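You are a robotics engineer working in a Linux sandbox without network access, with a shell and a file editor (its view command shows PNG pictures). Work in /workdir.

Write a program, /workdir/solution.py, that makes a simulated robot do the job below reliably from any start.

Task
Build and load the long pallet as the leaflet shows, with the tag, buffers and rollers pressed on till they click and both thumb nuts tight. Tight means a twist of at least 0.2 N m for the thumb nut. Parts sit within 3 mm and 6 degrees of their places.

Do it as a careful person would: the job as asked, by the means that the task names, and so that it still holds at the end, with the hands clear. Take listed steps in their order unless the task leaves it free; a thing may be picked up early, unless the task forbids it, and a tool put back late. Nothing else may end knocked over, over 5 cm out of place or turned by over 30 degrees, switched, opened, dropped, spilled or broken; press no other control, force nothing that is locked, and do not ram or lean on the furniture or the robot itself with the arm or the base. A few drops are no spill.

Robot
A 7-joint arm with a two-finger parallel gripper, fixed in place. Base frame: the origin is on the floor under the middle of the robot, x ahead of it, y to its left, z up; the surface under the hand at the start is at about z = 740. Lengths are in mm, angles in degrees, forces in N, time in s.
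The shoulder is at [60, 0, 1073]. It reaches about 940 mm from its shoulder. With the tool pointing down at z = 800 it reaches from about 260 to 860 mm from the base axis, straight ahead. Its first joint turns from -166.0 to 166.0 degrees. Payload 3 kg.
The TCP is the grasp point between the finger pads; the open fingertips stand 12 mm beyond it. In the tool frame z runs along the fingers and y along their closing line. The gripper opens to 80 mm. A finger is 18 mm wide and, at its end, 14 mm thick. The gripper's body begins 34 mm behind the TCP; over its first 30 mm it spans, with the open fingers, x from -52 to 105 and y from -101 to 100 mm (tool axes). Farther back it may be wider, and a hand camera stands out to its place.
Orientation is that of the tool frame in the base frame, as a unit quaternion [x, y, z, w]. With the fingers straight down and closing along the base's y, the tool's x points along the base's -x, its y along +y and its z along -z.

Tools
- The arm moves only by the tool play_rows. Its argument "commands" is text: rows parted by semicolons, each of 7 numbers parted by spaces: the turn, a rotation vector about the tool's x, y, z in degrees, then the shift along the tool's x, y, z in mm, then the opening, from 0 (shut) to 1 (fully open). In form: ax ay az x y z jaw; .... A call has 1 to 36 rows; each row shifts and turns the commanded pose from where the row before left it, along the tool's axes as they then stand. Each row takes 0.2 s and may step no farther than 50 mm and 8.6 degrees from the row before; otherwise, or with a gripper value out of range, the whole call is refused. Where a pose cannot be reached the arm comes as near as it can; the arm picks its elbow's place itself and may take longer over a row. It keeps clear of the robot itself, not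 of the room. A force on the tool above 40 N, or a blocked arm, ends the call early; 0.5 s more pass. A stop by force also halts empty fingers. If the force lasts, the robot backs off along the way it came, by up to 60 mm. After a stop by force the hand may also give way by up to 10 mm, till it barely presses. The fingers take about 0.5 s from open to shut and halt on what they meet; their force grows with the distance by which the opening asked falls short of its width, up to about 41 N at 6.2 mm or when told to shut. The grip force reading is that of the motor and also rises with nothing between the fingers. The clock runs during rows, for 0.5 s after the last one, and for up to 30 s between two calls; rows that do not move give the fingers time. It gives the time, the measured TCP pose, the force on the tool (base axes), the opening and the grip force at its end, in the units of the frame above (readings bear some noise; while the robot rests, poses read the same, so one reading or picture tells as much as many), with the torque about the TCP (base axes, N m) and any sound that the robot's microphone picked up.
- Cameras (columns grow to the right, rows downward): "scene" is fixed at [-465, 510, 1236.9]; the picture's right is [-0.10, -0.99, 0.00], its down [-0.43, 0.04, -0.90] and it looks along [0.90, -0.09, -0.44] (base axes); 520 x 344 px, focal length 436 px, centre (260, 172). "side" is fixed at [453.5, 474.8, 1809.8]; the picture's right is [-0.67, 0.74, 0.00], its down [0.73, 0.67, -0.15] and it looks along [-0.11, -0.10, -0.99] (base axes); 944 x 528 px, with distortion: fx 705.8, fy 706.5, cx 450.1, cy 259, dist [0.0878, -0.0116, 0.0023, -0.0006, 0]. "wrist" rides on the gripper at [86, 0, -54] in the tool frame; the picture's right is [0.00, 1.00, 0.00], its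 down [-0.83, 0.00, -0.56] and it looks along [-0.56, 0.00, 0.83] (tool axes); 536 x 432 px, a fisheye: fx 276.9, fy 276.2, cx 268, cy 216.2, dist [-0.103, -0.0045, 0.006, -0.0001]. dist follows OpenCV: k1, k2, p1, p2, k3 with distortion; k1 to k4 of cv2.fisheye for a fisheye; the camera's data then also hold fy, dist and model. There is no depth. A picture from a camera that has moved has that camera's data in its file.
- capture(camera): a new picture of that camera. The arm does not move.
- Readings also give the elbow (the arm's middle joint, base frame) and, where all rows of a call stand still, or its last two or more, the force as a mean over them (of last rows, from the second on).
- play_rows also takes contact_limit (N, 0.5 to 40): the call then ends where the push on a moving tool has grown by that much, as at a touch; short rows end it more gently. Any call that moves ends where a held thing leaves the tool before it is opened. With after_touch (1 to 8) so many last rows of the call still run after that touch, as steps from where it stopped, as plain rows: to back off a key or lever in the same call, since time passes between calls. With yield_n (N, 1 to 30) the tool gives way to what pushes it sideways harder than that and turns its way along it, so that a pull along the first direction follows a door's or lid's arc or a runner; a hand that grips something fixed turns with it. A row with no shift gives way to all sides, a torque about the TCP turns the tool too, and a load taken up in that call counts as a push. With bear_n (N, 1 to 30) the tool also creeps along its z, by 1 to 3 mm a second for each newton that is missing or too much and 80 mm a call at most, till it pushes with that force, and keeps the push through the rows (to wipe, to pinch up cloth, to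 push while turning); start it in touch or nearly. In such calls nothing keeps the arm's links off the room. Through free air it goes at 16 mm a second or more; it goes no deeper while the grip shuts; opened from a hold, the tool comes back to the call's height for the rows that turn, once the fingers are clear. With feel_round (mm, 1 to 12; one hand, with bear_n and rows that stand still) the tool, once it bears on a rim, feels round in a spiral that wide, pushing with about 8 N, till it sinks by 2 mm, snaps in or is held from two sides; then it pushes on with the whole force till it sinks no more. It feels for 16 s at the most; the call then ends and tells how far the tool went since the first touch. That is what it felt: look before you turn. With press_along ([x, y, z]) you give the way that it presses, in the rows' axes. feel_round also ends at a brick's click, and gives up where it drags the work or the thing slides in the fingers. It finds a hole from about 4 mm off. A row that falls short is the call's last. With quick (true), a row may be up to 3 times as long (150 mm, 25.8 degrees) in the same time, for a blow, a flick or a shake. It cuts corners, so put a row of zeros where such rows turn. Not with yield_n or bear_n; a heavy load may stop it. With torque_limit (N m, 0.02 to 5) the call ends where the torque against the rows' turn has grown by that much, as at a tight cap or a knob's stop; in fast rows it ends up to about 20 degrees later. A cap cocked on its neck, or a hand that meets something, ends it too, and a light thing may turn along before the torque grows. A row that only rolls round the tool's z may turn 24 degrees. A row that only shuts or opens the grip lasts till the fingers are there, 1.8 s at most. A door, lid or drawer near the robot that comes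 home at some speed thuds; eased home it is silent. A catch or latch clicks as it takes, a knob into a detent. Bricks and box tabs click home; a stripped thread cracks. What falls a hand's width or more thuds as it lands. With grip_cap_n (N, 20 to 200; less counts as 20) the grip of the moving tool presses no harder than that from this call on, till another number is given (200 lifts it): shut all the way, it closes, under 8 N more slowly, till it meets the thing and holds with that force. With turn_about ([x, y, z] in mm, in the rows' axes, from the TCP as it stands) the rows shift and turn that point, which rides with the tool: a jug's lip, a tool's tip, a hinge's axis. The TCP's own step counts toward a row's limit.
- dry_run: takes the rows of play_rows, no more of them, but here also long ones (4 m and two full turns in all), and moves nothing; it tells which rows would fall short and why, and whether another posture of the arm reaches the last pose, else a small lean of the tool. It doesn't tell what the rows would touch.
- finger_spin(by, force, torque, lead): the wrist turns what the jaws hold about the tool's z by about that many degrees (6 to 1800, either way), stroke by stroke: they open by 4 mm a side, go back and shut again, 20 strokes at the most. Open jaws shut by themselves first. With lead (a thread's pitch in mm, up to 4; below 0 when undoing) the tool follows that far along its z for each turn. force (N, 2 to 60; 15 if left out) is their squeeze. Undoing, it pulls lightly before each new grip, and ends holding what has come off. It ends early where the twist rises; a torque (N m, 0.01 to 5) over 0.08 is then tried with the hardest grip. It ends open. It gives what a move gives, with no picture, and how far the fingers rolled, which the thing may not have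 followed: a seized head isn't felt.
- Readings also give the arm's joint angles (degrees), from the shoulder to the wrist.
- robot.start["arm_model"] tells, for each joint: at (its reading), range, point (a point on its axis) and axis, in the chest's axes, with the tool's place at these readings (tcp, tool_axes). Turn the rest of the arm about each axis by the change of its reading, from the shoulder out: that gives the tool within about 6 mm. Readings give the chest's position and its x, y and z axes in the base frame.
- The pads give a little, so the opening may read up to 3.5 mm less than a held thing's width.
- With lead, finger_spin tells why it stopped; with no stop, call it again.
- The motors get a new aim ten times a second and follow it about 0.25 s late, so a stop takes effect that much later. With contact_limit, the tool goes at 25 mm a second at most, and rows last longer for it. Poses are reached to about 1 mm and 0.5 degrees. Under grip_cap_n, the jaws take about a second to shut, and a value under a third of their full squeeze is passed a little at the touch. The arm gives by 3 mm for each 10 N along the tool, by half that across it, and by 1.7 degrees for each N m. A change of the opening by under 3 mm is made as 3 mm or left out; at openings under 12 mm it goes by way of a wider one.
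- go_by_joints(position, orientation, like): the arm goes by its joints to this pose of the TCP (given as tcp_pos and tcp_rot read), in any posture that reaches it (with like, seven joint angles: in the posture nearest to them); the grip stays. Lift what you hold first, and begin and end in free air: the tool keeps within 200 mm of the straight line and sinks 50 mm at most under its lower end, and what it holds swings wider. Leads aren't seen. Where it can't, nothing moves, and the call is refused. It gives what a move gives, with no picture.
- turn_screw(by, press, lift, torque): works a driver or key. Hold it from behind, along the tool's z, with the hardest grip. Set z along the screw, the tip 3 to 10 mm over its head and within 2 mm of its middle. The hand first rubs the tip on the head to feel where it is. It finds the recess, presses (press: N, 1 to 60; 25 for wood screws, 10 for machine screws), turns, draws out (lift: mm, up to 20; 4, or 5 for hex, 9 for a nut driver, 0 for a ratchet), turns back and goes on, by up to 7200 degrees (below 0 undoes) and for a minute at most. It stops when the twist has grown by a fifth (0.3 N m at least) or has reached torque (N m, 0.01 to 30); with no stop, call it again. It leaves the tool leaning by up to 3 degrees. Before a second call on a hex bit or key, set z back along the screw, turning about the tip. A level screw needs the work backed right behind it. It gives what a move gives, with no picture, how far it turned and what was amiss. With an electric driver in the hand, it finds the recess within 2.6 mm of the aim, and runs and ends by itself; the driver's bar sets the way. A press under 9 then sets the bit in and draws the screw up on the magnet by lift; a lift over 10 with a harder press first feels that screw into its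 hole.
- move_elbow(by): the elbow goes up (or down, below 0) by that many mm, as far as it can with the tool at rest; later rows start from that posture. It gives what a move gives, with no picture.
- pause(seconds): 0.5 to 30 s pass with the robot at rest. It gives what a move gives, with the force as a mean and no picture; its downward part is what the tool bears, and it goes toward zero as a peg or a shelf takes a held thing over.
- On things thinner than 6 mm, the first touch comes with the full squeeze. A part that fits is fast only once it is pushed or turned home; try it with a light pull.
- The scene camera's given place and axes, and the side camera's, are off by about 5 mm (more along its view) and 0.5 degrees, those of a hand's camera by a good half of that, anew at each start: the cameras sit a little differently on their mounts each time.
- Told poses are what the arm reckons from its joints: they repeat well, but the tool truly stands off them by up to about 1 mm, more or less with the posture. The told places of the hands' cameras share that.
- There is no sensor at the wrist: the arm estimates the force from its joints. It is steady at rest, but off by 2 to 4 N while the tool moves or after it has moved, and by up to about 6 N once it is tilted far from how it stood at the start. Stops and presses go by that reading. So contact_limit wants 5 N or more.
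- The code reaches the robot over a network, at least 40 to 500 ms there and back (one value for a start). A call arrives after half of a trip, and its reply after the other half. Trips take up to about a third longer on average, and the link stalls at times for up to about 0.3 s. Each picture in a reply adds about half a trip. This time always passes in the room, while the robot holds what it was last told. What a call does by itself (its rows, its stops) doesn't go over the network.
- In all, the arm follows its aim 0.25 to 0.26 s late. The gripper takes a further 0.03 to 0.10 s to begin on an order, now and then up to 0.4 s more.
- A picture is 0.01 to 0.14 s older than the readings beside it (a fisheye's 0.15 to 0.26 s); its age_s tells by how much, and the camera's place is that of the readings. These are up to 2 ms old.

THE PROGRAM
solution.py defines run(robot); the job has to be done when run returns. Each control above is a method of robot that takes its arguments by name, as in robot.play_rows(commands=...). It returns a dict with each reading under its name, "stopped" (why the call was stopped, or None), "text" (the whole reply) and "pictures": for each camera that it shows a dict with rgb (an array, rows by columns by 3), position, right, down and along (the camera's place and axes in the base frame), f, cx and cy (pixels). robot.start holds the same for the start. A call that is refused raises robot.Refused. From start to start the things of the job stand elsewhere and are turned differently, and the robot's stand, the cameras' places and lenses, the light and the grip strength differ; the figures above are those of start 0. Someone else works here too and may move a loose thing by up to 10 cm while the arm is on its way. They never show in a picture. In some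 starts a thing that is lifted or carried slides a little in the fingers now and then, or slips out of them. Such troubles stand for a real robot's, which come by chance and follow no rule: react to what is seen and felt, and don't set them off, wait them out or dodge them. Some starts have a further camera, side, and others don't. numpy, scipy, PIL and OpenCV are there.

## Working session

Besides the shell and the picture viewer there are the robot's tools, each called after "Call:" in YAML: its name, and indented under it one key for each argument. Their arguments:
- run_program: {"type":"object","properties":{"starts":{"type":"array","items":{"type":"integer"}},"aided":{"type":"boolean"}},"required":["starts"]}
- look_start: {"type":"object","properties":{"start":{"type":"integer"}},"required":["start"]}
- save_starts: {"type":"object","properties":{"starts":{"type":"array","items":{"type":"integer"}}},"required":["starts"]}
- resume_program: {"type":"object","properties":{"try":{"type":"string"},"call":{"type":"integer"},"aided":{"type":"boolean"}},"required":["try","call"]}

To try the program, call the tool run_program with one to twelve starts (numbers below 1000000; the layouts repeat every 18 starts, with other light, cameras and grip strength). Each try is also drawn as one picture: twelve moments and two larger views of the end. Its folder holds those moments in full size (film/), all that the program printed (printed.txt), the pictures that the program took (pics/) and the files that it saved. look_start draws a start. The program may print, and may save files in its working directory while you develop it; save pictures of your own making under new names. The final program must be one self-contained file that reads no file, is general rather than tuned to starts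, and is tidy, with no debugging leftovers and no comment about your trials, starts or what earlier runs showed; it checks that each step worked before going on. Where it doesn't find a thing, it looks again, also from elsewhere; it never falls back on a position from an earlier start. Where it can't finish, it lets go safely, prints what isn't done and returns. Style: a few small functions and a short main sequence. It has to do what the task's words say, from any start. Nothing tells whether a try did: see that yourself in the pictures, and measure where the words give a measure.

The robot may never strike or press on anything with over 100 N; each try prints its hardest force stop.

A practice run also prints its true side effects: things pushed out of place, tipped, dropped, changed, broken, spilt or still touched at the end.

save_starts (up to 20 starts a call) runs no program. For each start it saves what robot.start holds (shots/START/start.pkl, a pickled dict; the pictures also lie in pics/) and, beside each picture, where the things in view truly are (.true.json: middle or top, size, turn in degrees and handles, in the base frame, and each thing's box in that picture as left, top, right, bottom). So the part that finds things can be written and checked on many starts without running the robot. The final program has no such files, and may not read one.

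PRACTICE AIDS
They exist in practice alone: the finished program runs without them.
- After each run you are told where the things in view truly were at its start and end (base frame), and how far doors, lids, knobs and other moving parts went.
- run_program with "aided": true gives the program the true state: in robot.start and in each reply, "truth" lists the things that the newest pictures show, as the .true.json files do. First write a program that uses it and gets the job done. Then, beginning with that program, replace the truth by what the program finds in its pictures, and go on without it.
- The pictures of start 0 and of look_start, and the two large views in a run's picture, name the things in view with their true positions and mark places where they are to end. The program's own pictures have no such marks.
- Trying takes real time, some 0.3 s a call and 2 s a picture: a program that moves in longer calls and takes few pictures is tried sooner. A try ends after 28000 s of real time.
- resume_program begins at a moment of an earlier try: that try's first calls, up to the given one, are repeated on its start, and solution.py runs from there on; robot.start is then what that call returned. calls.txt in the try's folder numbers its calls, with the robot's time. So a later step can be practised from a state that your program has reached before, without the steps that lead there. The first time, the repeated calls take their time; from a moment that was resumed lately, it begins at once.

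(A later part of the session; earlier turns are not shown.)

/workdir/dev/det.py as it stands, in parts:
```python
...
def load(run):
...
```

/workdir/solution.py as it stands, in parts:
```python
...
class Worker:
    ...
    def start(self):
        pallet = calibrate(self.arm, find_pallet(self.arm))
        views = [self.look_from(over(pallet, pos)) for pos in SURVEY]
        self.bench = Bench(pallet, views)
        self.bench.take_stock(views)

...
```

Call:
run_program:
  starts: [36,37,38,40,41,42,43,45,47,49,50,51]

```text
start 36: the program ran to its end; ended at 558 s after 311 calls; force stops 0; side effects: none; picture: runs/015_start36/film.png
truly, at the start (base frame, mm): dowel pin middle [501.0, 296.0, 765.0], turned -45.0 degrees; nest block middle [279.0, 689.0, 756.0], turned -44.0 degrees; terminal strip middle [211.0, 442.0, 756.0], turned 5.0 degrees; dowel pin middle [540.0, 257.0, 765.0], turned -45.0 degrees; nest block middle [187.0, 680.0, 756.0], turned -30.0 degrees; terminal strip middle [99.0, 564.0, 756.0], turned 15.0 degrees; sensor flag middle [537.0, 163.0, 768.0], turned -45.0 degrees; corner roller middle [309.0, 366.0, 755.0], turned -7.0 degrees; corner roller middle [569.0, 358.0, 755.0], turned 57.0 degrees; corner roller middle [582.0, 286.0, 755.0], turned 52.0 degrees; corner roller middle [599.0, 415.0, 755.0], turned -26.0 degrees; end buffer middle [410.0, 245.0, 757.0], turned 87.0 degrees; thumb nut middle [682.0, 350.0, 753.0], turned 153.0 degrees; end buffer middle [490.0, 251.0, 757.0], turned 70.0 degrees; thumb nut middle [643.0, 115.0, 748.0], turned -28.0 degrees; data tag middle [585.0, 211.0, 758.0], turned -45.0 degrees
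truly, at the end (base frame, mm): dowel pin middle [387.0, 531.0, 773.0], turned -3.0 degrees; nest block middle [390.0, 446.0, 774.0], turned -45.0 degrees; terminal strip middle [211.0, 442.0, 756.0], turned 5.0 degrees; dowel pin middle [346.0, 490.0, 773.0], turned -10.0 degrees; nest block middle [431.0, 488.0, 774.0], turned -45.0 degrees; terminal strip middle [99.0, 564.0, 756.0], turned 15.0 degrees; sensor flag middle [339.0, 452.0, 785.0], turned 135.0 degrees; corner roller middle [526.0, 422.0, 775.0], turned -29.0 degrees; corner roller middle [455.0, 351.0, 775.0], turned 70.0 degrees; corner roller middle [294.0, 512.0, 775.0], turned 83.0 degrees; corner roller middle [365.0, 583.0, 775.0], turned 3.0 degrees; end buffer middle [324.0, 553.0, 775.0], turned 135.0 degrees; thumb nut middle [682.0, 350.0, 753.0], turned 153.0 degrees; end buffer middle [496.0, 381.0, 775.0], turned 135.0 degrees; thumb nut middle [475.0, 443.0, 789.0], turned 1.0 degrees; data tag middle [344.0, 533.0, 767.0], turned 11.0 degrees
Stopped at the thumb nut: the arm did not get through (it fell short). Not done: thumb nut, thumb nut, blue strip, orange strip.

start 37: the program ran to its end; ended at 855 s after 346 calls; force stops 0; side effects: none; picture: runs/015_start37/film.png
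truly, at the start (base frame, mm): dowel pin middle [536.0, 331.0, 765.0], turned -45.0 degrees; nest block middle [315.0, 725.0, 756.0], turned -44.0 degrees; terminal strip middle [97.0, 605.0, 756.0], turned 18.0 degrees; dowel pin middle [575.0, 292.0, 765.0], turned -45.0 degrees; nest block middle [264.0, 674.0, 756.0], turned -47.0 degrees; terminal strip middle [188.0, 487.0, 752.0], turned -26.0 degrees; sensor flag middle [573.0, 198.0, 768.0], turned -45.0 degrees; corner roller middle [587.0, 369.0, 755.0], turned -31.0 degrees; corner roller middle [667.0, 400.0, 755.0], turned -7.0 degrees; corner roller middle [353.0, 390.0, 755.0], turned 134.0 degrees; corner roller middle [619.0, 336.0, 755.0], turned -45.0 degrees; end buffer middle [530.0, 273.0, 757.0], turned 36.0 degrees; thumb nut middle [708.0, 361.0, 756.0], turned -87.0 degrees; end buffer middle [460.0, 318.0, 757.0], turned 141.0 degrees; thumb nut middle [678.0, 198.0, 748.0], turned 118.0 degrees; data tag middle [621.0, 246.0, 758.0], turned -45.0 degrees
truly, at the end (base frame, mm): dowel pin middle [381.0, 525.0, 773.0], turned -15.0 degrees; nest block middle [424.0, 482.0, 774.0], turned -45.0 degrees; terminal strip middle [96.0, 604.0, 755.0], turned 18.0 degrees; dowel pin middle [422.0, 566.0, 773.0], turned -19.0 degrees; nest block middle [465.0, 522.0, 774.0], turned -45.0 degrees; terminal strip middle [188.0, 487.0, 752.0], turned -27.0 degrees; sensor flag middle [374.0, 487.0, 785.0], turned 135.0 degrees; corner roller middle [490.0, 385.0, 775.0], turned -25.0 degrees; corner roller middle [401.0, 618.0, 775.0], turned 12.0 degrees; corner roller middle [561.0, 456.0, 775.0], turned 110.0 degrees; corner roller middle [329.0, 547.0, 775.0], turned -12.0 degrees;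 end buffer middle [531.0, 415.0, 775.0], turned -45.0 degrees; thumb nut middle [509.0, 478.0, 785.0], turned -86.0 degrees; end buffer middle [359.0, 588.0, 775.0], turned 134.0 degrees; thumb nut middle [468.0, 437.0, 789.0], turned 143.0 degrees; data tag middle [379.0, 568.0, 767.0], turned -3.0 degrees
Stopped at the thumb nut: the arm did not get through (it fell short). Not done: thumb nut, blue strip, orange strip.

start 38: the program ran to its end; ended at 678 s after 416 calls; force stops 0; side effects: none; picture: runs/015_start38/film.png
truly, at the start (base frame, mm): dowel pin middle [465.0, 402.0, 765.0], turned -45.0 degrees; nest block middle [244.0, 795.0, 756.0], turned -44.0 degrees; terminal strip middle [179.0, 661.0, 756.0], turned -31.0 degrees; dowel pin middle [504.0, 363.0, 765.0], turned -45.0 degrees; nest block middle [193.0, 745.0, 756.0], turned -47.0 degrees; terminal strip middle [53.0, 634.0, 754.0], turned 32.0 degrees; sensor flag middle [502.0, 269.0, 768.0], turned -45.0 degrees; corner roller middle [448.0, 367.0, 755.0], turned -117.0 degrees; corner roller middle [590.0, 449.0, 755.0], turned -45.0 degrees; corner roller middle [446.0, 634.0, 755.0], turned -40.0 degrees; corner roller middle [554.0, 431.0, 755.0], turned -25.0 degrees; end buffer middle [499.0, 452.0, 757.0], turned -165.0 degrees; thumb nut middle [651.0, 432.0, 756.0], turned 122.0 degrees; end buffer middle [414.0, 322.0, 757.0], turned 76.0 degrees; thumb nut middle [638.0, 295.0, 748.0], turned 53.0 degrees; data tag middle [550.0, 317.0, 758.0], turned -45.0 degrees
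truly, at the end (base frame, mm): dowel pin middle [465.0, 402.0, 765.0], turned -45.0 degrees; nest block middle [244.0, 796.0, 756.0], turned -44.0 degrees; terminal strip middle [179.0, 661.0, 756.0], turned -31.0 degrees; dowel pin middle [504.0, 363.0, 765.0], turned -45.0 degrees; nest block middle [193.0, 745.0, 756.0], turned -47.0 degrees; terminal strip middle [53.0, 634.0, 754.0], turned 32.0 degrees; sensor flag middle [317.0, 535.0, 767.0], turned -45.0 degrees; corner roller middle [420.0, 457.0, 775.0], turned -107.0 degrees; corner roller middle [330.0, 689.0, 775.0], turned -18.0 degrees; corner roller middle [491.0, 528.0, 775.0], turned -51.0 degrees; corner roller middle [259.0, 618.0, 775.0], turned 8.0 degrees; end buffer middle [461.0, 487.0, 775.0], turned 135.0 degrees; thumb nut middle [651.0, 432.0, 756.0], turned 122.0 degrees; end buffer middle [289.0, 659.0, 775.0], turned 135.0 degrees; thumb nut middle [638.0, 295.0, 748.0], turned 53.0 degrees; data tag middle [308.0, 639.0, 767.0], turned -43.0 degrees
Stopped at the flag: it was not found. Not done: flag, dowel, dowel, nest block, nest block, thumb nut, thumb nut, blue strip, orange strip.

start 40: the program ran to its end; ended at 990 s after 379 calls; force stops 0; side effects: none; picture: runs/015_start40/film.png
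truly, at the start (base frame, mm): dowel pin middle [501.0, 437.0, 765.0], turned -45.0 degrees; nest block middle [279.0, 831.0, 756.0], turned -44.0 degrees; terminal strip middle [180.0, 732.0, 756.0], turned -48.0 degrees; dowel pin middle [540.0, 398.0, 765.0], turned -45.0 degrees; nest block middle [228.0, 780.0, 756.0], turned -47.0 degrees; terminal strip middle [181.0, 591.0, 755.0], turned 89.0 degrees; sensor flag middle [537.0, 304.0, 768.0], turned -45.0 degrees; corner roller middle [582.0, 500.0, 755.0], turned -43.0 degrees; corner roller middle [422.0, 400.0, 755.0], turned -112.0 degrees; corner roller middle [344.0, 468.0, 755.0], turned 123.0 degrees; corner roller middle [545.0, 453.0, 755.0], turned -102.0 degrees; end buffer middle [587.0, 564.0, 757.0], turned 41.0 degrees; thumb nut middle [694.0, 402.0, 756.0], turned -31.0 degrees; end buffer middle [470.0, 326.0, 757.0], turned 149.0 degrees; thumb nut middle [511.0, 248.0, 753.0], turned 137.0 degrees; data tag middle [585.0, 352.0, 758.0], turned -45.0 degrees
truly, at the end (base frame, mm): dowel pin middle [387.0, 672.0, 773.0], turned -31.0 degrees; nest block middle [389.0, 587.0, 774.0], turned -46.0 degrees; terminal strip middle [180.0, 732.0, 756.0], turned -48.0 degrees; dowel pin middle [345.0, 631.0, 773.0], turned -27.0 degrees; nest block middle [431.0, 628.0, 774.0], turned -46.0 degrees; terminal strip middle [180.0, 590.0, 755.0], turned 90.0 degrees; sensor flag middle [339.0, 594.0, 785.0], turned -45.0 degrees; corner roller middle [294.0, 654.0, 775.0], turned -39.0 degrees; corner roller middle [525.0, 561.0, 775.0], turned -115.0 degrees; corner roller middle [365.0, 724.0, 775.0], turned 128.0 degrees; corner roller middle [454.0, 491.0, 775.0], turned -98.0 degrees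; end buffer middle [324.0, 695.0, 775.0], turned 135.0 degrees; thumb nut middle [474.0, 584.0, 785.0], turned -39.0 degrees; end buffer middle [495.0, 520.0, 775.0], turned 135.0 degrees; thumb nut middle [511.0, 248.0, 753.0], turned 137.0 degrees; data tag middle [344.0, 675.0, 767.0], turned 10.0 degrees
Stopped at the thumb nut: it did not get tight. Not done: thumb nut, thumb nut, blue strip, orange strip.

start 41: the program ran to its end; ended at 934 s after 365 calls; force stops 0; side effects: none; picture: runs/015_start41/film.png
truly, at the start (base frame, mm): dowel pin middle [571.0, 366.0, 765.0], turned -45.0 degrees; nest block middle [367.0, 777.0, 756.0], turned -47.0 degrees; terminal strip middle [252.0, 559.0, 756.0], turned -54.0 degrees; dowel pin middle [610.0, 327.0, 765.0], turned -45.0 degrees; nest block middle [339.0, 729.0, 756.0], turned -45.0 degrees; terminal strip middle [127.0, 641.0, 755.0], turned -82.0 degrees; sensor flag middle [608.0, 233.0, 768.0], turned -45.0 degrees; corner roller middle [408.0, 397.0, 755.0], turned 45.0 degrees; corner roller middle [697.0, 414.0, 755.0], turned -45.0 degrees; corner roller middle [615.0, 410.0, 755.0], turned -45.0 degrees; corner roller middle [538.0, 327.0, 755.0], turned -25.0 degrees; end buffer middle [490.0, 317.0, 757.0], turned 51.0 degrees; thumb nut middle [566.0, 213.0, 756.0], turned -147.0 degrees; end buffer middle [562.0, 279.0, 757.0], turned -45.0 degrees; thumb nut middle [690.0, 190.0, 748.0], turned -32.0 degrees; data tag middle [656.0, 281.0, 758.0], turned -45.0 degrees
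truly, at the end (base frame, mm): dowel pin middle [457.0, 602.0, 773.0], turned -29.0 degrees; nest block middle [459.0, 516.0, 774.0], turned -45.0 degrees; terminal strip middle [252.0, 559.0, 756.0], turned -54.0 degrees; dowel pin middle [416.0, 561.0, 773.0], turned -17.0 degrees; nest block middle [501.0, 557.0, 774.0], turned -46.0 degrees; terminal strip middle [126.0, 640.0, 755.0], turned -81.0 degrees; sensor flag middle [409.0, 523.0, 785.0], turned -46.0 degrees; corner roller middle [436.0, 653.0, 775.0], turned 70.0 degrees; corner roller middle [365.0, 583.0, 775.0], turned -22.0 degrees; corner roller middle [596.0, 491.0, 775.0], turned -20.0 degrees; corner roller middle [525.0, 421.0, 775.0], turned -18.0 degrees; end buffer middle [394.0, 624.0, 775.0], turned 135.0 degrees; thumb nut middle [544.0, 513.0, 785.0], turned -156.0 degrees; end buffer middle [566.0, 450.0, 775.0], turned -45.0 degrees; thumb nut middle [690.0, 190.0, 748.0], turned -32.0 degrees; data tag middle [414.0, 604.0, 767.0], turned 12.0 degrees
Stopped at the thumb nut: it did not get tight. Not done: thumb nut, thumb nut, blue strip, orange strip.

start 42: the program ran to its end; ended at 839 s after 344 calls; force stops 0; side effects: none; picture: runs/015_start42/film.png
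truly, at the start (base frame, mm): dowel pin middle [465.0, 402.0, 765.0], turned -45.0 degrees; nest block middle [255.0, 794.0, 756.0], turned 135.0 degrees; terminal strip middle [169.0, 551.0, 756.0], turned -56.0 degrees; dowel pin middle [504.0, 363.0, 765.0], turned -45.0 degrees; nest block middle [193.0, 745.0, 756.0], turned -47.0 degrees; terminal strip middle [91.0, 627.0, 756.0], turned 0.0 degrees; sensor flag middle [502.0, 269.0, 768.0], turned -45.0 degrees; corner roller middle [491.0, 465.0, 755.0], turned -38.0 degrees; corner roller middle [588.0, 434.0, 755.0], turned -78.0 degrees; corner roller middle [532.0, 446.0, 755.0], turned 109.0 degrees; corner roller middle [344.0, 407.0, 755.0], turned 8.0 degrees; end buffer middle [437.0, 354.0, 757.0], turned 122.0 degrees; thumb nut middle [456.0, 238.0, 749.0], turned 10.0 degrees; end buffer middle [411.0, 310.0, 757.0], turned -142.0 degrees; thumb nut middle [627.0, 209.0, 748.0], turned -36.0 degrees; data tag middle [550.0, 317.0, 758.0], turned -45.0 degrees
truly, at the end (base frame, mm): dowel pin middle [310.0, 596.0, 773.0], turned -16.0 degrees; nest block middle [354.0, 553.0, 774.0], turned 135.0 degrees; terminal strip middle [169.0, 551.0, 756.0], turned -56.0 degrees; dowel pin middle [352.0, 637.0, 773.0], turned -25.0 degrees; nest block middle [395.0, 594.0, 774.0], turned -45.0 degrees; terminal strip middle [91.0, 627.0, 756.0], turned 0.0 degrees; sensor flag middle [304.0, 559.0, 785.0], turned 135.0 degrees; corner roller middle [420.0, 456.0, 775.0], turned -25.0 degrees; corner roller middle [490.0, 527.0, 775.0], turned -61.0 degrees; corner roller middle [259.0, 618.0, 775.0], turned 143.0 degrees; corner roller middle [330.0, 689.0, 775.0], turned 17.0 degrees; end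 buffer middle [461.0, 486.0, 775.0], turned 135.0 degrees; thumb nut middle [456.0, 238.0, 749.0], turned 10.0 degrees; end buffer middle [289.0, 659.0, 775.0], turned -45.0 degrees; thumb nut middle [439.0, 549.0, 785.0], turned -26.0 degrees; data tag middle [308.0, 639.0, 767.0], turned 2.0 degrees
Stopped at the thumb nut: it did not get tight. Not done: thumb nut, thumb nut, blue strip, orange strip.

start 43: the program ran to its end; ended at 496 s after 302 calls; force stops 0; side effects: none; picture: runs/015_start43/film.png
truly, at the start (base frame, mm): dowel pin middle [359.0, 366.0, 765.0], turned -45.0 degrees; nest block middle [138.0, 760.0, 756.0], turned -44.0 degrees; terminal strip middle [50.0, 501.0, 755.0], turned -130.0 degrees; dowel pin middle [398.0, 327.0, 765.0], turned -45.0 degrees; nest block middle [87.0, 709.0, 756.0], turned -47.0 degrees; terminal strip middle [-50.0, 640.0, 756.0], turned 130.0 degrees; sensor flag middle [396.0, 233.0, 768.0], turned -45.0 degrees; corner roller middle [499.0, 418.0, 755.0], turned 41.0 degrees; corner roller middle [417.0, 522.0, 755.0], turned -10.0 degrees; corner roller middle [278.0, 377.0, 755.0], turned -76.0 degrees; corner roller middle [460.0, 430.0, 755.0], turned 139.0 degrees; end buffer middle [407.0, 392.0, 757.0], turned -62.0 degrees; thumb nut middle [547.0, 327.0, 756.0], turned -31.0 degrees; end buffer middle [330.0, 279.0, 757.0], turned -127.0 degrees; thumb nut middle [516.0, 254.0, 748.0], turned 22.0 degrees; data tag middle [444.0, 281.0, 758.0], turned -45.0 degrees
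truly, at the end (base frame, mm): dowel pin middle [204.0, 561.0, 773.0], turned -19.0 degrees; nest block middle [248.0, 517.0, 774.0], turned -45.0 degrees; terminal strip middle [50.0, 501.0, 754.0], turned -130.0 degrees; dowel pin middle [245.0, 602.0, 773.0], turned -14.0 degrees; nest block middle [289.0, 558.0, 774.0], turned -45.0 degrees; terminal strip middle [-50.0, 640.0, 756.0], turned 130.0 degrees; sensor flag middle [198.0, 523.0, 785.0], turned -45.0 degrees; corner roller middle [314.0, 421.0, 775.0], turned 60.0 degrees; corner roller middle [153.0, 583.0, 775.0], turned 22.0 degrees; corner roller middle [223.0, 653.0, 775.0], turned -61.0 degrees; corner roller middle [385.0, 492.0, 775.0], turned 143.0 degrees; end buffer middle [182.0, 624.0, 775.0], turned -45.0 degrees; thumb nut middle [333.0, 514.0, 789.0], turned 1.0 degrees; end buffer middle [355.0, 451.0, 775.0], turned 135.0 degrees; thumb nut middle [516.0, 254.0, 748.0], turned 22.0 degrees; data tag middle [202.0, 604.0, 767.0], turned 1.0 degrees
Stopped at the thumb nut: the arm did not get through (it fell short). Not done: thumb nut, thumb nut, blue strip, orange strip.

start 45: the program ran to its end; ended at 999 s after 406 calls; force stops 0; side effects: none; picture: runs/015_start45/film.png
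truly, at the start (base frame, mm): dowel pin middle [607.0, 402.0, 765.0], turned -45.0 degrees; nest block middle [385.0, 795.0, 756.0], turned -43.0 degrees; terminal strip middle [211.0, 690.0, 756.0], turned -134.0 degrees; dowel pin middle [646.0, 363.0, 765.0], turned -45.0 degrees; nest block middle [330.0, 689.0, 756.0], turned -140.0 degrees; terminal strip middle [288.0, 543.0, 754.0], turned 49.0 degrees; sensor flag middle [643.0, 269.0, 768.0], turned -45.0 degrees; corner roller middle [707.0, 516.0, 755.0], turned 118.0 degrees; corner roller middle [674.0, 487.0, 755.0], turned -82.0 degrees; corner roller middle [605.0, 349.0, 755.0], turned 142.0 degrees; corner roller middle [665.0, 396.0, 755.0], turned 95.0 degrees; end buffer middle [431.0, 441.0, 757.0], turned -26.0 degrees; thumb nut middle [754.0, 405.0, 756.0], turned 110.0 degrees; end buffer middle [530.0, 418.0, 757.0], turned 98.0 degrees; thumb nut middle [712.0, 200.0, 748.0], turned -87.0 degrees; data tag middle [692.0, 317.0, 758.0], turned -45.0 degrees
truly, at the end (base frame, mm): dowel pin middle [493.0, 637.0, 773.0], turned -31.0 degrees; nest block middle [495.0, 552.0, 774.0], turned -45.0 degrees; terminal strip middle [211.0, 690.0, 756.0], turned -134.0 degrees; dowel pin middle [452.0, 596.0, 773.0], turned -31.0 degrees; nest block middle [537.0, 593.0, 774.0], turned -45.0 degrees; terminal strip middle [287.0, 542.0, 754.0], turned 48.0 degrees; sensor flag middle [445.0, 559.0, 785.0], turned -45.0 degrees; corner roller middle [561.0, 456.0, 775.0], turned 107.0 degrees; corner roller middle [400.0, 618.0, 775.0], turned -48.0 degrees; corner roller middle [632.0, 526.0, 775.0], turned 167.0 degrees; corner roller middle [471.0, 688.0, 775.0], turned 122.0 degrees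; end buffer middle [430.0, 659.0, 775.0], turned -46.0 degrees; thumb nut middle [755.0, 405.0, 756.0], turned 110.0 degrees; end buffer middle [602.0, 485.0, 775.0], turned 135.0 degrees; thumb nut middle [580.0, 549.0, 785.0], turned -77.0 degrees; data tag middle [450.0, 639.0, 767.0], turned -11.0 degrees
Stopped at the thumb nut: it did not get tight. Not done: thumb nut, thumb nut, blue strip, orange strip.

start 47: the program ran to its end; ended at 613 s after 423 calls; force stops 0; side effects: none; picture: runs/015_start47/film.png
truly, at the start (base frame, mm): dowel pin middle [571.0, 296.0, 765.0], turned -45.0 degrees; nest block middle [350.0, 689.0, 756.0], turned -44.0 degrees; terminal strip middle [251.0, 590.0, 756.0], turned -48.0 degrees; dowel pin middle [610.0, 257.0, 765.0], turned -45.0 degrees; nest block middle [301.0, 529.0, 756.0], turned 46.0 degrees; terminal strip middle [295.0, 394.0, 754.0], turned -16.0 degrees; sensor flag middle [608.0, 163.0, 768.0], turned -45.0 degrees; corner roller middle [614.0, 380.0, 755.0], turned -50.0 degrees; corner roller middle [697.0, 343.0, 755.0], turned -45.0 degrees; corner roller middle [528.0, 197.0, 755.0], turned -119.0 degrees; corner roller middle [592.0, 344.0, 755.0], turned 84.0 degrees; end buffer middle [497.0, 255.0, 757.0], turned 121.0 degrees; thumb nut middle [742.0, 297.0, 756.0], turned -45.0 degrees; end buffer middle [455.0, 281.0, 757.0], turned -160.0 degrees; thumb nut middle [729.0, 237.0, 756.0], turned -10.0 degrees; data tag middle [656.0, 211.0, 758.0], turned -45.0 degrees
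truly, at the end (base frame, mm): dowel pin middle [571.0, 296.0, 765.0], turned -45.0 degrees; nest block middle [350.0, 689.0, 756.0], turned -44.0 degrees; terminal strip middle [251.0, 590.0, 756.0], turned -48.0 degrees; dowel pin middle [610.0, 257.0, 765.0], turned -45.0 degrees; nest block middle [301.0, 529.0, 756.0], turned 46.0 degrees; terminal strip middle [294.0, 393.0, 754.0], turned -16.0 degrees; sensor flag middle [608.0, 163.0, 768.0], turned -45.0 degrees; corner roller middle [365.0, 512.0, 775.0], turned -12.0 degrees; corner roller middle [597.0, 421.0, 775.0], turned -5.0 degrees; corner roller middle [436.0, 583.0, 775.0], turned -83.0 degrees; corner roller middle [418.0, 476.0, 772.0], turned 77.0 degrees; end buffer middle [395.0, 553.0, 775.0], turned 135.0 degrees; thumb nut middle [742.0, 297.0, 756.0], turned -45.0 degrees; end buffer middle [567.0, 380.0, 775.0], turned 135.0 degrees; thumb nut middle [729.0, 237.0, 756.0], turned -10.0 degrees; data tag middle [414.0, 533.0, 767.0], turned -1.0 degrees
Stopped at the roller: no way was found to take it. Not done: roller, flag, dowel, dowel, nest block, nest block, thumb nut, thumb nut, blue strip, orange strip.

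start 49: the program ran to its end; ended at 803 s after 439 calls; force stops 0; side effects: none; picture: runs/015_start49/film.png
truly, at the start (base frame, mm): dowel pin middle [571.0, 366.0, 765.0], turned -45.0 degrees; nest block middle [374.0, 764.0, 756.0], turned 138.0 degrees; terminal strip middle [251.0, 661.0, 756.0], turned -48.0 degrees; dowel pin middle [610.0, 327.0, 765.0], turned -45.0 degrees; nest block middle [328.0, 707.0, 756.0], turned -44.0 degrees; terminal strip middle [291.0, 460.0, 753.0], turned -29.0 degrees; sensor flag middle [608.0, 233.0, 768.0], turned -45.0 degrees; corner roller middle [697.0, 403.0, 755.0], turned -68.0 degrees; corner roller middle [564.0, 590.0, 755.0], turned -54.0 degrees; corner roller middle [592.0, 398.0, 755.0], turned 15.0 degrees; corner roller middle [654.0, 371.0, 755.0], turned -45.0 degrees; end buffer middle [499.0, 358.0, 757.0], turned -96.0 degrees; thumb nut middle [764.0, 351.0, 756.0], turned 101.0 degrees; end buffer middle [534.0, 310.0, 757.0], turned 169.0 degrees; thumb nut middle [566.0, 193.0, 753.0], turned -45.0 degrees; data tag middle [656.0, 281.0, 758.0], turned -45.0 degrees
truly, at the end (base frame, mm): dowel pin middle [416.0, 561.0, 773.0], turned -31.0 degrees; nest block middle [374.0, 765.0, 756.0], turned 138.0 degrees; terminal strip middle [251.0, 661.0, 756.0], turned -48.0 degrees; dowel pin middle [458.0, 602.0, 773.0], turned -22.0 degrees; nest block middle [328.0, 707.0, 756.0], turned -44.0 degrees; terminal strip middle [291.0, 460.0, 752.0], turned -30.0 degrees; sensor flag middle [410.0, 524.0, 785.0], turned -45.0 degrees; corner roller middle [597.0, 492.0, 775.0], turned -65.0 degrees; corner roller middle [526.0, 422.0, 775.0], turned -79.0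 degrees; corner roller middle [365.0, 583.0, 775.0], turned 39.0 degrees; corner roller middle [436.0, 654.0, 775.0], turned -13.0 degrees; end buffer middle [395.0, 624.0, 775.0], turned -45.0 degrees; thumb nut middle [764.0, 352.0, 756.0], turned 101.0 degrees; end buffer middle [567.0, 451.0, 775.0], turned 135.0 degrees; thumb nut middle [566.0, 193.0, 753.0], turned -45.0 degrees; data tag middle [414.0, 604.0, 767.0], turned 8.0 degrees
Stopped at the dowel: no way was found to take it. Not done: dowel, nest block, nest block, thumb nut, thumb nut, blue strip, orange strip.

start 50: the program ran to its end; ended at 889 s after 369 calls; force stops 0; side effects: none; picture: runs/015_start50/film.png
truly, at the start (base frame, mm): dowel pin middle [571.0, 437.0, 765.0], turned -45.0 degrees; nest block middle [350.0, 831.0, 756.0], turned -43.0 degrees; terminal strip middle [136.0, 678.0, 748.0], turned -43.0 degrees; dowel pin middle [610.0, 398.0, 765.0], turned -45.0 degrees; nest block middle [299.0, 780.0, 756.0], turned -47.0 degrees; terminal strip middle [246.0, 624.0, 756.0], turned 180.0 degrees; sensor flag middle [608.0, 304.0, 768.0], turned -45.0 degrees; corner roller middle [496.0, 416.0, 755.0], turned 65.0 degrees; corner roller middle [663.0, 505.0, 755.0], turned -132.0 degrees; corner roller middle [409.0, 465.0, 755.0], turned 92.0 degrees; corner roller middle [541.0, 325.0, 755.0], turned 102.0 degrees; end buffer middle [696.0, 475.0, 757.0], turned -61.0 degrees; thumb nut middle [773.0, 456.0, 756.0], turned -29.0 degrees; end buffer middle [581.0, 375.0, 757.0], turned 73.0 degrees; thumb nut middle [714.0, 368.0, 756.0], turned -42.0 degrees; data tag middle [656.0, 352.0, 758.0], turned -45.0 degrees
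truly, at the end (base frame, mm): dowel pin middle [416.0, 632.0, 773.0], turned -18.0 degrees; nest block middle [460.0, 588.0, 774.0], turned -45.0 degrees; terminal strip middle [136.0, 678.0, 748.0], turned -43.0 degrees; dowel pin middle [457.0, 672.0, 773.0], turned -27.0 degrees; nest block middle [501.0, 628.0, 774.0], turned -45.0 degrees; terminal strip middle [246.0, 624.0, 756.0], turned 180.0 degrees; sensor flag middle [410.0, 594.0, 785.0], turned -45.0 degrees; corner roller middle [596.0, 562.0, 775.0], turned 71.0 degrees; corner roller middle [525.0, 492.0, 775.0], turned -126.0 degrees; corner roller middle [365.0, 654.0, 775.0], turned 109.0 degrees; corner roller middle [436.0, 724.0, 775.0], turned 129.0 degrees; end buffer middle [566.0, 521.0, 775.0], turned -45.0 degrees; thumb nut middle [773.0, 456.0, 756.0], turned -29.0 degrees; end buffer middle [395.0, 695.0, 775.0], turned 134.0 degrees; thumb nut middle [545.0, 584.0, 785.0], turned -42.0 degrees; data tag middle [414.0, 675.0, 767.0], turned 7.0 degrees
Stopped at the thumb nut: it did not get tight. Not done: thumb nut, thumb nut, blue strip, orange strip.

start 51: the program ran to its end; ended at 881 s after 330 calls; force stops 0; side effects: none; picture: runs/015_start51/film.png
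truly, at the start (base frame, mm): dowel pin middle [607.0, 331.0, 765.0], turned -45.0 degrees; nest block middle [385.0, 725.0, 756.0], turned -43.0 degrees; terminal strip middle [272.0, 549.0, 756.0], turned -66.0 degrees; dowel pin middle [646.0, 292.0, 765.0], turned -45.0 degrees; nest block middle [334.0, 674.0, 756.0], turned -47.0 degrees; terminal strip middle [177.0, 623.0, 756.0], turned 118.0 degrees; sensor flag middle [643.0, 198.0, 768.0], turned -45.0 degrees; corner roller middle [693.0, 417.0, 755.0], turned -45.0 degrees; corner roller middle [561.0, 312.0, 755.0], turned 114.0 degrees; corner roller middle [624.0, 360.0, 755.0], turned 69.0 degrees; corner roller middle [677.0, 313.0, 755.0], turned -85.0 degrees; end buffer middle [519.0, 339.0, 757.0], turned 137.0 degrees; thumb nut middle [774.0, 301.0, 756.0], turned -48.0 degrees; end buffer middle [617.0, 271.0, 757.0], turned -121.0 degrees; thumb nut middle [593.0, 149.0, 748.0], turned 170.0 degrees; data tag middle [692.0, 246.0, 758.0], turned -45.0 degrees
truly, at the end (base frame, mm): dowel pin middle [451.0, 526.0, 773.0], turned -24.0 degrees; nest block middle [495.0, 482.0, 774.0], turned -45.0 degrees; terminal strip middle [272.0, 550.0, 756.0], turned -66.0 degrees; dowel pin middle [493.0, 566.0, 773.0], turned -19.0 degrees; nest block middle [536.0, 522.0, 774.0], turned -45.0 degrees; terminal strip middle [178.0, 623.0, 756.0], turned 118.0 degrees; sensor flag middle [445.0, 488.0, 785.0], turned -45.0 degrees; corner roller middle [400.0, 547.0, 775.0], turned -13.0 degrees; corner roller middle [471.0, 618.0, 775.0], turned 135.0 degrees; corner roller middle [560.0, 385.0, 775.0], turned 78.0 degrees; corner roller middle [631.0, 456.0, 775.0], turned -59.0 degrees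; end buffer middle [602.0, 415.0, 775.0], turned 135.0 degrees; thumb nut middle [580.0, 478.0, 785.0], turned -46.0 degrees; end buffer middle [430.0, 588.0, 775.0], turned -45.0 degrees; thumb nut middle [593.0, 149.0, 748.0], turned 170.0 degrees; data tag middle [450.0, 568.0, 767.0], turned 8.0 degrees
Stopped at the thumb nut: it did not get tight. Not done: thumb nut, thumb nut, blue strip, orange strip.
```

```bash
cd /workdir && for s in 36 37 38 40 41 42 43 45 47 49 50 51; do echo "== $s"; grep -E 'TROUBLE|ASTRAY|SHIFTED|SET DOWN|SPIN|left the' runs/015_start$s/notes.txt | cut -c1-110 | uniq -c | head -14; done
```

```text
== 36
      1 SET DOWN at [-240.1   30.8   -9.2]
      1 SPIN 20.5 (1080.0, False)
      1 TROUBLE in spin_nut the arm did not get through (it fell short)
== 37
      1 SPIN 20.5 (1070.0, False)
      1 SPIN 16.8 (1070.0, False)
      1 SPIN 13.1 (653.0, False)
      1 SPIN 12.0 (652.0, False)
      1 SPIN 12.0 (49.0, True)
      1 SPIN 20.5 (1080.0, False)
      1 TROUBLE in spin_nut the arm did not get through (it fell short)
== 38
      1 TROUBLE in pick the fingers did not close on it
      1  #216 play 18  t 374.4 [303.9, 559.6, 812.7] F [0.3, -0.5, -0.5] w 0.0 row 17: the held thing left the tool 
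      1 TROUBLE in line_up the part slipped out of the fingers
      2 TROUBLE in approach it was not found
      1 TROUBLE in choose no way was found to take it
      1 TROUBLE in approach it was not found
      1 TROUBLE in choose no way was found to take it
      1 TROUBLE in approach it was not found
      1 TROUBLE in choose no way was found to take it
      1 TROUBLE in approach it was not found
      1 TROUBLE in choose no way was found to take it
      2 TROUBLE in approach it was not found
== 40
      1 TROUBLE in approach the arm did not get through (it fell short)
      1 SET DOWN at [   0.8 -118.1   -8.9]
      1 SPIN 20.5 (1060.0, False)
      1 SPIN 16.8 (1060.0, False)
      1 SPIN 13.1 (1060.0, False)
      1 SPIN 12.0 (722.0, True)
      1 SPIN 12.0 (1060.0, False)
      1 SPIN 12.0 (701.0, False)
== 41
      1 sight pallet [0.3  0.3  0.02] SHIFTED [-2.67  0.11  0.9 ] [-0.05 -0.09 -0.  ]
      1 SET DOWN at [-240.9   16.1   -9. ]
      1 SET DOWN at [-240.3   15.3   -9. ]
      1 SPIN 20.5 (1060.0, False)
      1 SPIN 16.8 (1060.0, False)
      1 SPIN 13.1 (109.0, True)
      1 SPIN 12.8 (288.0, True)
      1 SPIN 12.0 (898.0, True)
      1 SPIN 12.0 (682.0, True)
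== 42
      1 SET DOWN at [-239.9   15.6   -9.3]
      1 SPIN 20.5 (1070.0, False)
      1 SPIN 16.8 (1070.0, False)
      1 SPIN 13.1 (677.0, True)
      1 SPIN 12.0 (376.0, True)
      1 SPIN 12.0 (589.0, False)
      1 SPIN 12.0 (231.0, True)
== 43
      1 sight pallet [-0.11  0.07  0.59] SHIFTED [ 1.33 -0.08 -1.79] [-0.03 -0.23 -0.  ]
      1 SPIN 20.5 (1080.0, False)
      1 TROUBLE in spin_nut the arm did not get through (it fell short)
      3 TROUBLE in recover the arm did not get through (it fell short)
== 45
      1 SET DOWN at [-241.3  -30.1  -10.2]
      1 TROUBLE in approach it was not found
      1 SPIN 20.5 (1050.0, False)
      1 SPIN 16.9 (1050.0, False)
      1 SPIN 13.2 (750.0, False)
      1 SPIN 12.0 (664.0, True)
      1 SPIN 12.0 (302.0, True)
      1 SPIN 12.0 (879.0, False)
== 47
      1  #143 play 16  t 228.2 [364.8, 512.9, 812.9] F [0.0, -1.7, 1.7] w 0.0 row 15: the held thing left the tool 
      1 TROUBLE in line_up the part slipped out of the fingers
      1 TROUBLE in approach it was not where it had been seen
      2 TROUBLE in choose no way was found to take it
      1 TROUBLE in approach it was not where it had been seen
      1 TROUBLE in choose no way was found to take it
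      1 TROUBLE in approach it was not where it had been seen
      2 TROUBLE in choose no way was found to take it
      1 TROUBLE in approach it was not where it had been seen
      1 TROUBLE in choose no way was found to take it
      1 TROUBLE in approach it was not where it had been seen
      1 TROUBLE in approach it was not found
      1 TROUBLE in choose no way was found to take it
== 49
      2 TROUBLE in approach it was not where it had been seen
      5 TROUBLE in choose no way was found to take it
      1 TROUBLE in approach it was not where it had been seen
      3 TROUBLE in choose no way was found to take it
== 50
      1 TROUBLE in choose no way was found to take it
      1 SET DOWN at [-240.   -59.9   -8.9]
      1 SPIN 20.5 (1060.0, False)
      1 SPIN 16.8 (1050.0, False)
      1 SPIN 13.2 (237.0, True)
      1 SPIN 12.4 (245.0, True)
      1 SPIN 12.0 (778.0, True)
      1 SPIN 12.0 (870.0, False)
== 51
      1 SPIN 20.5 (1060.0, False)
      1 SPIN 16.8 (1060.0, False)
      1 SPIN 13.1 (102.0, True)
      1 SPIN 12.8 (626.0, True)
      2 SPIN 12.0 (986.0, True)
```

```bash
cd /workdir && tail -32 runs/015_start36/notes.txt | cut -c1-220; echo; grep -n 'fing' runs/015_start40/notes.txt runs/015_start37/notes.txt | cut -d: -f3- | cut -c1-250
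```

```text
 #287 play 2  t 465.1 [642.1, 115.5, 782.9] F [1.9, 0.1, -1.5] w 39.9  
 #288 play 5 contact_limit=8 t 466.7 [642.7, 114.2, 759.8] F [0.1, 0.6, 0.1] w 39.9  
 #289 play 2  t 468.0 [642.7, 114.2, 759.7] F [0.2, 0.6, 0.1] w 25.2  
 #290 play 20  t 472.7 [474.6, 442.9, 821.9] F [0.6, -0.6, -2.6] w 24.8  
 #291 capture
sight pallet [-0.18  0.2  -0.05]
 #292 play 2  t 474.1 [474.9, 443.5, 813.1] F [0.8, 0.5, -1.7] w 24.8  
 #293 play 2  t 475.1 [475.0, 443.5, 813.3] F [0.7, 0.5, -1.7] w 24.8  
 #294 play 2  t 476.2 [474.0, 443.5, 813.3] F [1.0, 0.6, -2.2] w 24.8  
 #295 play 2  t 477.3 [474.9, 443.4, 813.0] F [0.3, 0.7, -2.1] w 24.8  
lined [-0.1 -0.4  7.6] lean 0
 #296 play 9 contact_limit=6 t 479.5 [475.0, 443.5, 805.1] F [-0.4, 0.5, -1.7] w 24.8 row 8: changed by as much as was asked 
I thumb nut push6 [-0.2 -0.4 -0.3]
 #297 play 2  t 480.8 [475.0, 443.6, 805.1] F [-0.6, 0.8, -1.7] w 30.7  
 #298 play 4  t 482.2 [474.5, 443.5, 839.6] F [-0.7, 0.9, -3.2] w 30.7  
 #299 capture
 #300 play 2  t 483.6 [466.6, 436.6, 836.4] F [0.3, 0.1, -1.3] w 80.0  
 #301 capture
sits thumb nut
 #302 play 9  t 486.4 [474.2, 443.0, 825.9] F [-0.9, -1.3, -1.1] w 33.8  
 #303 play 2  t 487.4 [474.2, 443.0, 825.9] F [-0.9, -1.3, -1.1] w 33.8  
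 #304 play 2  t 488.5 [475.2, 443.8, 825.9] F [-1.2, -0.7, -1.5] w 33.8  
 #305 play 2  t 489.6 [474.0, 443.2, 825.9] F [-0.5, -0.2, -2.0] w 33.8  
 #306 play 5 contact_limit=8 t 491.2 [474.5, 443.3, 805.1] F [0.5, 0.1, 0.3] w 33.8  
 #307 fing 1 by=1440 force=15 torque=0.3 lead=1.25 t 552.0 [474.6, 443.9, 802.4] F [-0.1, -0.3, -1.1] w 39.5  {'fingers rolled': 1080.0, 'strokes': 7}
 #308 play 4  t 553.6 [475.2, 443.4, 836.9] F [-0.7, -0.2, -2.1] w 39.5  
SPIN 20.5 (1080.0, False)
 #309 play 25  t 555.7 [474.6, 444.1, 835.9] F [1.0, 0.2, -1.8] w 34.4  {'out of reach, approached as far as the arm can': 'row 4 (row 4: joint 7 at its end (1 is at the shoulder); short by 1.0 mm and 7.0 degrees)'}
TROUBLE in spin_nut the arm did not get through (it fell short)
 #310 play 4  t 557.1 [474.6, 443.7, 870.4] F [-1.1, -0.2, -2.8] w 34.4  
recovered
 #311 play 3  t 558.4 [475.3, 443.8, 950.9] F [-0.6, 0.2, -3.1] w 34.4  

 #346 fing 1 by=1440 force=15 torque=0.3 lead=1.25 t 627.1 [475.1, 584.9, 801.5] F [-0.6, -1.0, -1.1] w 39.8  {'fingers rolled': 1060.0, 'strokes': 7}
 #353 fing 1 by=1440 force=15 torque=0.3 lead=1.25 t 699.5 [474.6, 585.5, 799.9] F [-0.8, 2.0, -0.8] w 39.8  {'fingers rolled': 1060.0, 'strokes': 7}
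 #360 fing 1 by=1440 force=15 torque=0.3 lead=1.25 t 775.1 [474.2, 585.9, 797.5] F [1.3, -0.5, -1.0] w 39.4  {'fingers rolled': 1060.0, 'strokes': 7}
 #365 fing 1 by=1440 force=15 torque=0.3 lead=1.25 t 844.8 [474.4, 584.5, 796.6] F [0.9, 1.1, 0.2] w 38.8 the twist at the wrist rose to the torque asked for {'fingers rolled': 722.0, 'strokes': 7}
 #369 fing 1 by=1440 force=15 torque=0.3 lead=1.25 t 914.1 [472.4, 585.0, 797.6] F [0.4, 1.0, -0.5] w 39.3  {'fingers rolled': 1060.0, 'strokes': 7}
 #376 fing 1 by=1440 force=15 torque=0.3 lead=1.25 t 985.8 [473.8, 584.1, 799.0] F [0.4, 0.5, -0.2] w 39.1  {'fingers rolled': 701.0, 'strokes': 8}
 #291 fing 1 by=1440 force=15 torque=0.3 lead=1.25 t 518.2 [510.0, 478.6, 800.8] F [-0.4, 1.5, 0.4] w 38.9  {'fingers rolled': 1070.0, 'strokes': 7}
 #296 fing 1 by=1440 force=15 torque=0.3 lead=1.25 t 588.8 [509.9, 478.2, 798.2] F [0.6, 0.0, -0.1] w 39.3  {'fingers rolled': 1070.0, 'strokes': 7}
 #301 fing 1 by=1440 force=15 torque=0.3 lead=1.25 t 662.8 [509.4, 479.0, 798.0] F [0.6, 0.2, 0.5] w 39.3 it turns too hard, or the strokes slip, at about 0.28 N m {'fingers rolled': 653.0, 'strokes': 8}
 #305 fing 1 by=1440 force=15 torque=0.3 lead=1.25 t 728.5 [509.1, 478.3, 797.9] F [-0.4, 0.7, 0.7] w 40.3  {'fingers rolled': 652.0, 'strokes': 8}
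 #310 fing 1 by=1440 force=15 torque=0.3 lead=1.25 t 750.0 [509.4, 478.2, 797.1] F [0.4, 0.7, 0.6] w 40.3 the twist at the wrist rose to the torque asked for {'fingers rolled': 49.0, 'strokes': 2}
 #342 fing 1 by=1440 force=15 torque=0.3 lead=1.25 t 848.9 [468.2, 437.3, 802.7] F [0.7, 0.8, 0.4] w 39.3  {'fingers rolled': 1080.0, 'strokes': 7}
```

```bash
cd /workdir
python3 - <<'EOF'
import pickle
for s in (37,41,42,45,50,51):
    log=pickle.load(open(f'/workdir/runs/015_start{s}/log.pkl','rb'))
    print('==',s)
    for i,(n,k,r) in enumerate(log):
        if n=='finger_spin':
            p=log[i-1][2]
            print(i,'dt %.0f'%(r['t']-p['t']),'z %.1f>%.1f'%(p['tcp_pos'][2],r['tcp_pos'][2]),'xy',[round(a-b,1) for a,b in zip(r['tcp_pos'][:2],p['tcp_pos'])],'q7 %.0f>%.0f'%(p['joint angles'][6],r['joint angles'][6]),r['fingers rolled'],r['strokes'],r['stopped'])
print(r['text'] if n=='finger_spin' else [x for x in log if x[0]=='finger_spin'][-1][2]['text'])
print([x for x in log if x[0]=='finger_spin'][0][2]['text'])
print(log[0][2]['arm_model'])
EOF
```

```text
== 37
291 dt 62 z 805.1>800.8 xy [0.7, -0.3] q7 -25>119 1070.0 7 None
296 dt 61 z 801.8>798.2 xy [0.5, -0.2] q7 -35>117 1070.0 7 None
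301 dt 64 z 798.8>798.0 xy [-0.3, 0.1] q7 -35>-64 653.0 8 it turns too hard, or the strokes slip, at about 0.28 N m
305 dt 60 z 797.0>797.9 xy [-0.6, -0.1] q7 -33>65 652.0 8 None
310 dt 13 z 797.1>797.1 xy [-0.4, 0.0] q7 -33>10 49.0 2 the twist at the wrist rose to the torque asked for
342 dt 60 z 805.7>802.7 xy [0.5, 0.0] q7 -32>119 1080.0 7 None
== 41
328 dt 62 z 805.1>801.6 xy [0.5, -0.7] q7 -33>110 1060.0 7 None
334 dt 62 z 801.8>799.3 xy [0.5, 0.2] q7 -34>109 1060.0 7 None
341 dt 16 z 799.2>799.0 xy [0.3, -0.2] q7 -34>9 109.0 3 the twist at the wrist rose to the torque asked for
348 dt 48 z 797.4>797.7 xy [0.3, -0.9] q7 -34>-154 288.0 7 the twist at the wrist rose to the torque asked for
355 dt 77 z 797.1>798.3 xy [0.6, -1.4] q7 -35>-35 898.0 10 the twist at the wrist rose to the torque asked for
362 dt 82 z 796.7>797.2 xy [0.2, -1.6] q7 -35>-120 682.0 10 the twist at the wrist rose to the torque asked for
== 42
309 dt 64 z 805.3>801.3 xy [0.6, -0.6] q7 -29>120 1070.0 7 None
316 dt 63 z 801.5>797.7 xy [-0.3, 0.5] q7 -35>118 1070.0 7 None
323 dt 52 z 797.8>798.3 xy [-1.2, 0.3] q7 -35>89 677.0 6 the twist at the wrist rose to the torque asked for
330 dt 40 z 796.6>796.1 xy [0.4, -0.3] q7 -33>-14 376.0 5 the twist at the wrist rose to the torque asked for
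334 dt 74 z 796.8>795.5 xy [-0.6, 0.3] q7 -32>11 589.0 10 None
341 dt 29 z 796.9>796.6 xy [0.4, -0.5] q7 -32>15 231.0 4 the twist at the wrist rose to the torque asked for
== 45
377 dt 64 z 805.2>802.0 xy [-0.4, -0.1] q7 -33>102 1050.0 7 None
384 dt 63 z 801.0>797.8 xy [0.3, 0.3] q7 -36>101 1050.0 7 None
388 dt 63 z 798.3>798.2 xy [-0.8, -0.7] q7 -37>-10 750.0 7 None
392 dt 75 z 797.3>797.6 xy [0.4, -0.3] q7 -37>24 664.0 9 the twist at the wrist rose to the torque asked for
399 dt 50 z 797.4>797.7 xy [0.3, -0.2] q7 -37>-89 302.0 7 the twist at the wrist rose to the torque asked for
403 dt 81 z 796.8>797.6 xy [0.0, -0.4] q7 -38>54 879.0 9 None
== 50
333 dt 63 z 805.2>801.4 xy [0.3, 0.1] q7 -39>110 1060.0 7 None
340 dt 63 z 801.9>797.4 xy [-0.4, 0.1] q7 -37>102 1050.0 7 None
345 dt 29 z 798.1>797.7 xy [0.1, -0.2] q7 -37>18 237.0 4 the twist at the wrist rose to the torque asked for
352 dt 38 z 797.4>796.3 xy [0.4, -0.6] q7 -37>24 245.0 6 the twist at the wrist rose to the torque asked for
359 dt 66 z 796.8>795.9 xy [-0.7, -0.3] q7 -37>20 778.0 7 the twist at the wrist rose to the torque asked for
366 dt 61 z 796.2>795.2 xy [0.6, -2.1] q7 -37>102 870.0 6 None
== 51
300 dt 62 z 806.4>801.8 xy [0.3, -0.6] q7 -31>110 1060.0 7 None
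307 dt 62 z 803.4>799.8 xy [0.7, 0.0] q7 -34>109 1060.0 7 None
312 dt 16 z 798.6>798.2 xy [0.1, -0.3] q7 -35>70 102.0 3 the twist at the wrist rose to the torque asked for
317 dt 51 z 798.7>798.0 xy [-0.3, -0.7] q7 -35>45 626.0 6 the twist at the wrist rose to the torque asked for
322 dt 74 z 798.3>797.8 xy [-0.1, -1.2] q7 -35>48 986.0 8 the twist at the wrist rose to the torque asked for
327 dt 74 z 797.5>797.4 xy [0.0, -0.7] q7 -34>47 986.0 8 the twist at the wrist rose to the torque asked for
t: 876.4
tcp_pos: [579.7, 478.0, 797.4]
tcp_rot: [0.034, 0.999, 0.0, -0.003]
force: [-0.8, -0.7, -0.8]
mean force: [-0.93, -0.73, -0.81]
wrist_torque: [0.08, 0.02, -0.11]
gripper_width: 38.9
grip_force: 0.1
joint angles: [41.1, 48.4, 1.8, 87.1, -1.6, 44.7, 47.3]
elbow: [277.9, 193.0, 1220.9]
chest position: [-0.1, -0.0, 1073.0]
chest axes: [[1.0, 0.0, 0.0], [0.0, 1.0, 0.0], [0.0, 0.0, 1.0]]
fingers rolled: 986.0
strokes: 8
stopped: the twist at the wrist rose to the torque asked for
t: 552.8
tcp_pos: [580.2, 479.1, 801.8]
tcp_rot: [0.593, 0.805, 0.001, 0.001]
force: [0.0, 1.2, -0.5]
mean force: [0.11, 1.23, -0.49]
wrist_torque: [-0.11, 0.0, -0.07]
gripper_width: 40.0
grip_force: 0.0
joint angles: [50.8, 48.5, -9.8, 87.2, 10.3, 45.1, 109.8]
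elbow: [255.1, 216.0, 1220.9]
chest position: [-0.1, -0.0, 1073.0]
chest axes: [[1.0, 0.0, 0.0], [0.0, 1.0, 0.0], [0.0, 0.0, 1.0]]
fingers rolled: 1060.0
strokes: 7
{'at': [20.28, -14.64, 0.09, 146.68, 0.04, 48.01, 20.34], 'range': [[-164.0, 164.0], [-99.0, 99.0], [-164.0, 164.0], [6.0, 174.0], [-164.0, 164.0], [-33.0, 179.0], [-209.0, 119.0]], 'point': [[60.0, 0.0, 0.0], [60.0, 0.0, 0.0], [-14.9, -27.7, 305.7], [59.9, 0.1, 326.6], [379.1, 118.6, 130.7], [379.1, 118.6, 130.7], [461.5, 149.1, 23.6]], 'axis': [[0.0, 0.0, 1.0], [-0.3466, 0.938, 0.0], [-0.2371, -0.0876, 0.9675], [-0.3481, 0.9374, -0.0004], [0.6963, 0.2583, -0.6697], [-0.3477, 0.9376, 0.0001], [-0.0008, -0.0002, -1.0]], 'slides': [False, False, False, False, False, False, False], 'tcp': [461.4, 149.1, -76.4], 'tool_axes': [[-1.0, -0.0001, 0.0008], [-0.0001, 1.0, -0.0002], [-0.0008, -0.0002, -1.0]]}
```

```bash
cd /workdir && ls runs/015_start51 dev; grep -n finger_spin runs/015_start51/calls.txt | cut -c1-150; sed -n 309,313p runs/015_start51/calls.txt | cut -c1-150
```

```text
dev:
ana1.py
ana2.py
base.py
cam.py
det.py
det2.py
det3.py
ed.py
ex1.py
exp1.py
exp10.py
exp2.py
exp3.py
exp4.py
exp5.py
exp6.py
exp7.py
exp8.py
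exp9.py
full.py
geo.py
lib.py
nospin.py
plan1.py
rec.py
seat1.py
sheet.py
snap.py
trace.py
vis.py

runs/015_start51:
calls.txt
film
film.png
log.pkl
notes.txt
pics
printed.txt
snaps.pkl
solution.py
300:300 552.8 s finger_spin
307:307 626.5 s finger_spin
312:312 652.4 s finger_spin
317:317 712.3 s finger_spin
322:322 794.1 s finger_spin
327:327 876.4 s finger_spin
309 633.5 s play_rows
310 634.7 s play_rows
311 636.2 s play_rows
312 652.4 s finger_spin
313 654.0 s play_rows
```

```bash
cd /workdir && cat > dev/exp11.py <<'EOF'
import numpy as np
def run(robot):
    def nut():
        r=robot.capture(camera='wrist'); t=r.get('truth')
        t=t['things'] if isinstance(t,dict) else t
        return [(x['centre'][2],x.get('turn',x.get('yaw'))) for x in t if 'nut' in x['name'] and x['centre'][2]>775], t
    def show(tag,r,look=True):
        print(tag,'q7 %.1f'%r['joint angles'][6],'tz',r['wrist_torque'][2],'F',r['force'],'w',r['gripper_width'],'g',r['grip_force'],(r['stopped'] or '')[:60],nut()[0] if look else '')
    n,t=nut(); print([x for x in t if 'nut' in x['name']][:1])
    o=robot.start['gripper_width']/80
    show('back',robot.play_rows(commands=';'.join(['0 0 -20 0 0 0 %.3f'%o]*7+['0 0 0 0 0 0 %.3f'%o]*2)))
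    show('grip',robot.play_rows(commands='0 0 0 0 0 0 0;0 0 0 0 0 0 0;0 0 0 0 0 0 0'))
    for k in range(8):
        show('roll',robot.play_rows(commands='0 0 1 0 0 0 0;0 0 1 0 0 0 0;0 0 0 0 0 0 0;0 0 0 0 0 0 0'))
    show('open',robot.play_rows(commands='0 0 0 0 0 0 .45;0 0 0 0 0 0 .45'))
    for lim in (.25,.35):
        show('grip',robot.play_rows(commands='0 0 0 0 0 0 0;0 0 0 0 0 0 0;0 0 0 0 0 0 0'),0)
        show('lim',robot.play_rows(commands=';'.join(['0 0 1 0 0 0 0']*30),torque_limit=lim))
        show('open',robot.play_rows(commands='0 0 0 0 0 0 .45;0 0 0 0 0 0 .45'),0)
    show('grip',robot.play_rows(commands='0 0 0 0 0 0 0;0 0 0 0 0 0 0;0 0 0 0 0 0 0'),0)
    for k in range(7):
        show('undo',robot.play_rows(commands=';'.join(['0 0 -%d 0 0 0 0'%(1 if k<3 else 10)]*2+['0 0 0 0 0 0 0']*2)))
    for k in range(12):
        show('redo',robot.play_rows(commands=';'.join(['0 0 5 0 0 0 0']*2+['0 0 0 0 0 0 0']*2)))
EOF
cp dev/exp11.py solution.py
```

```text
(no output)
```

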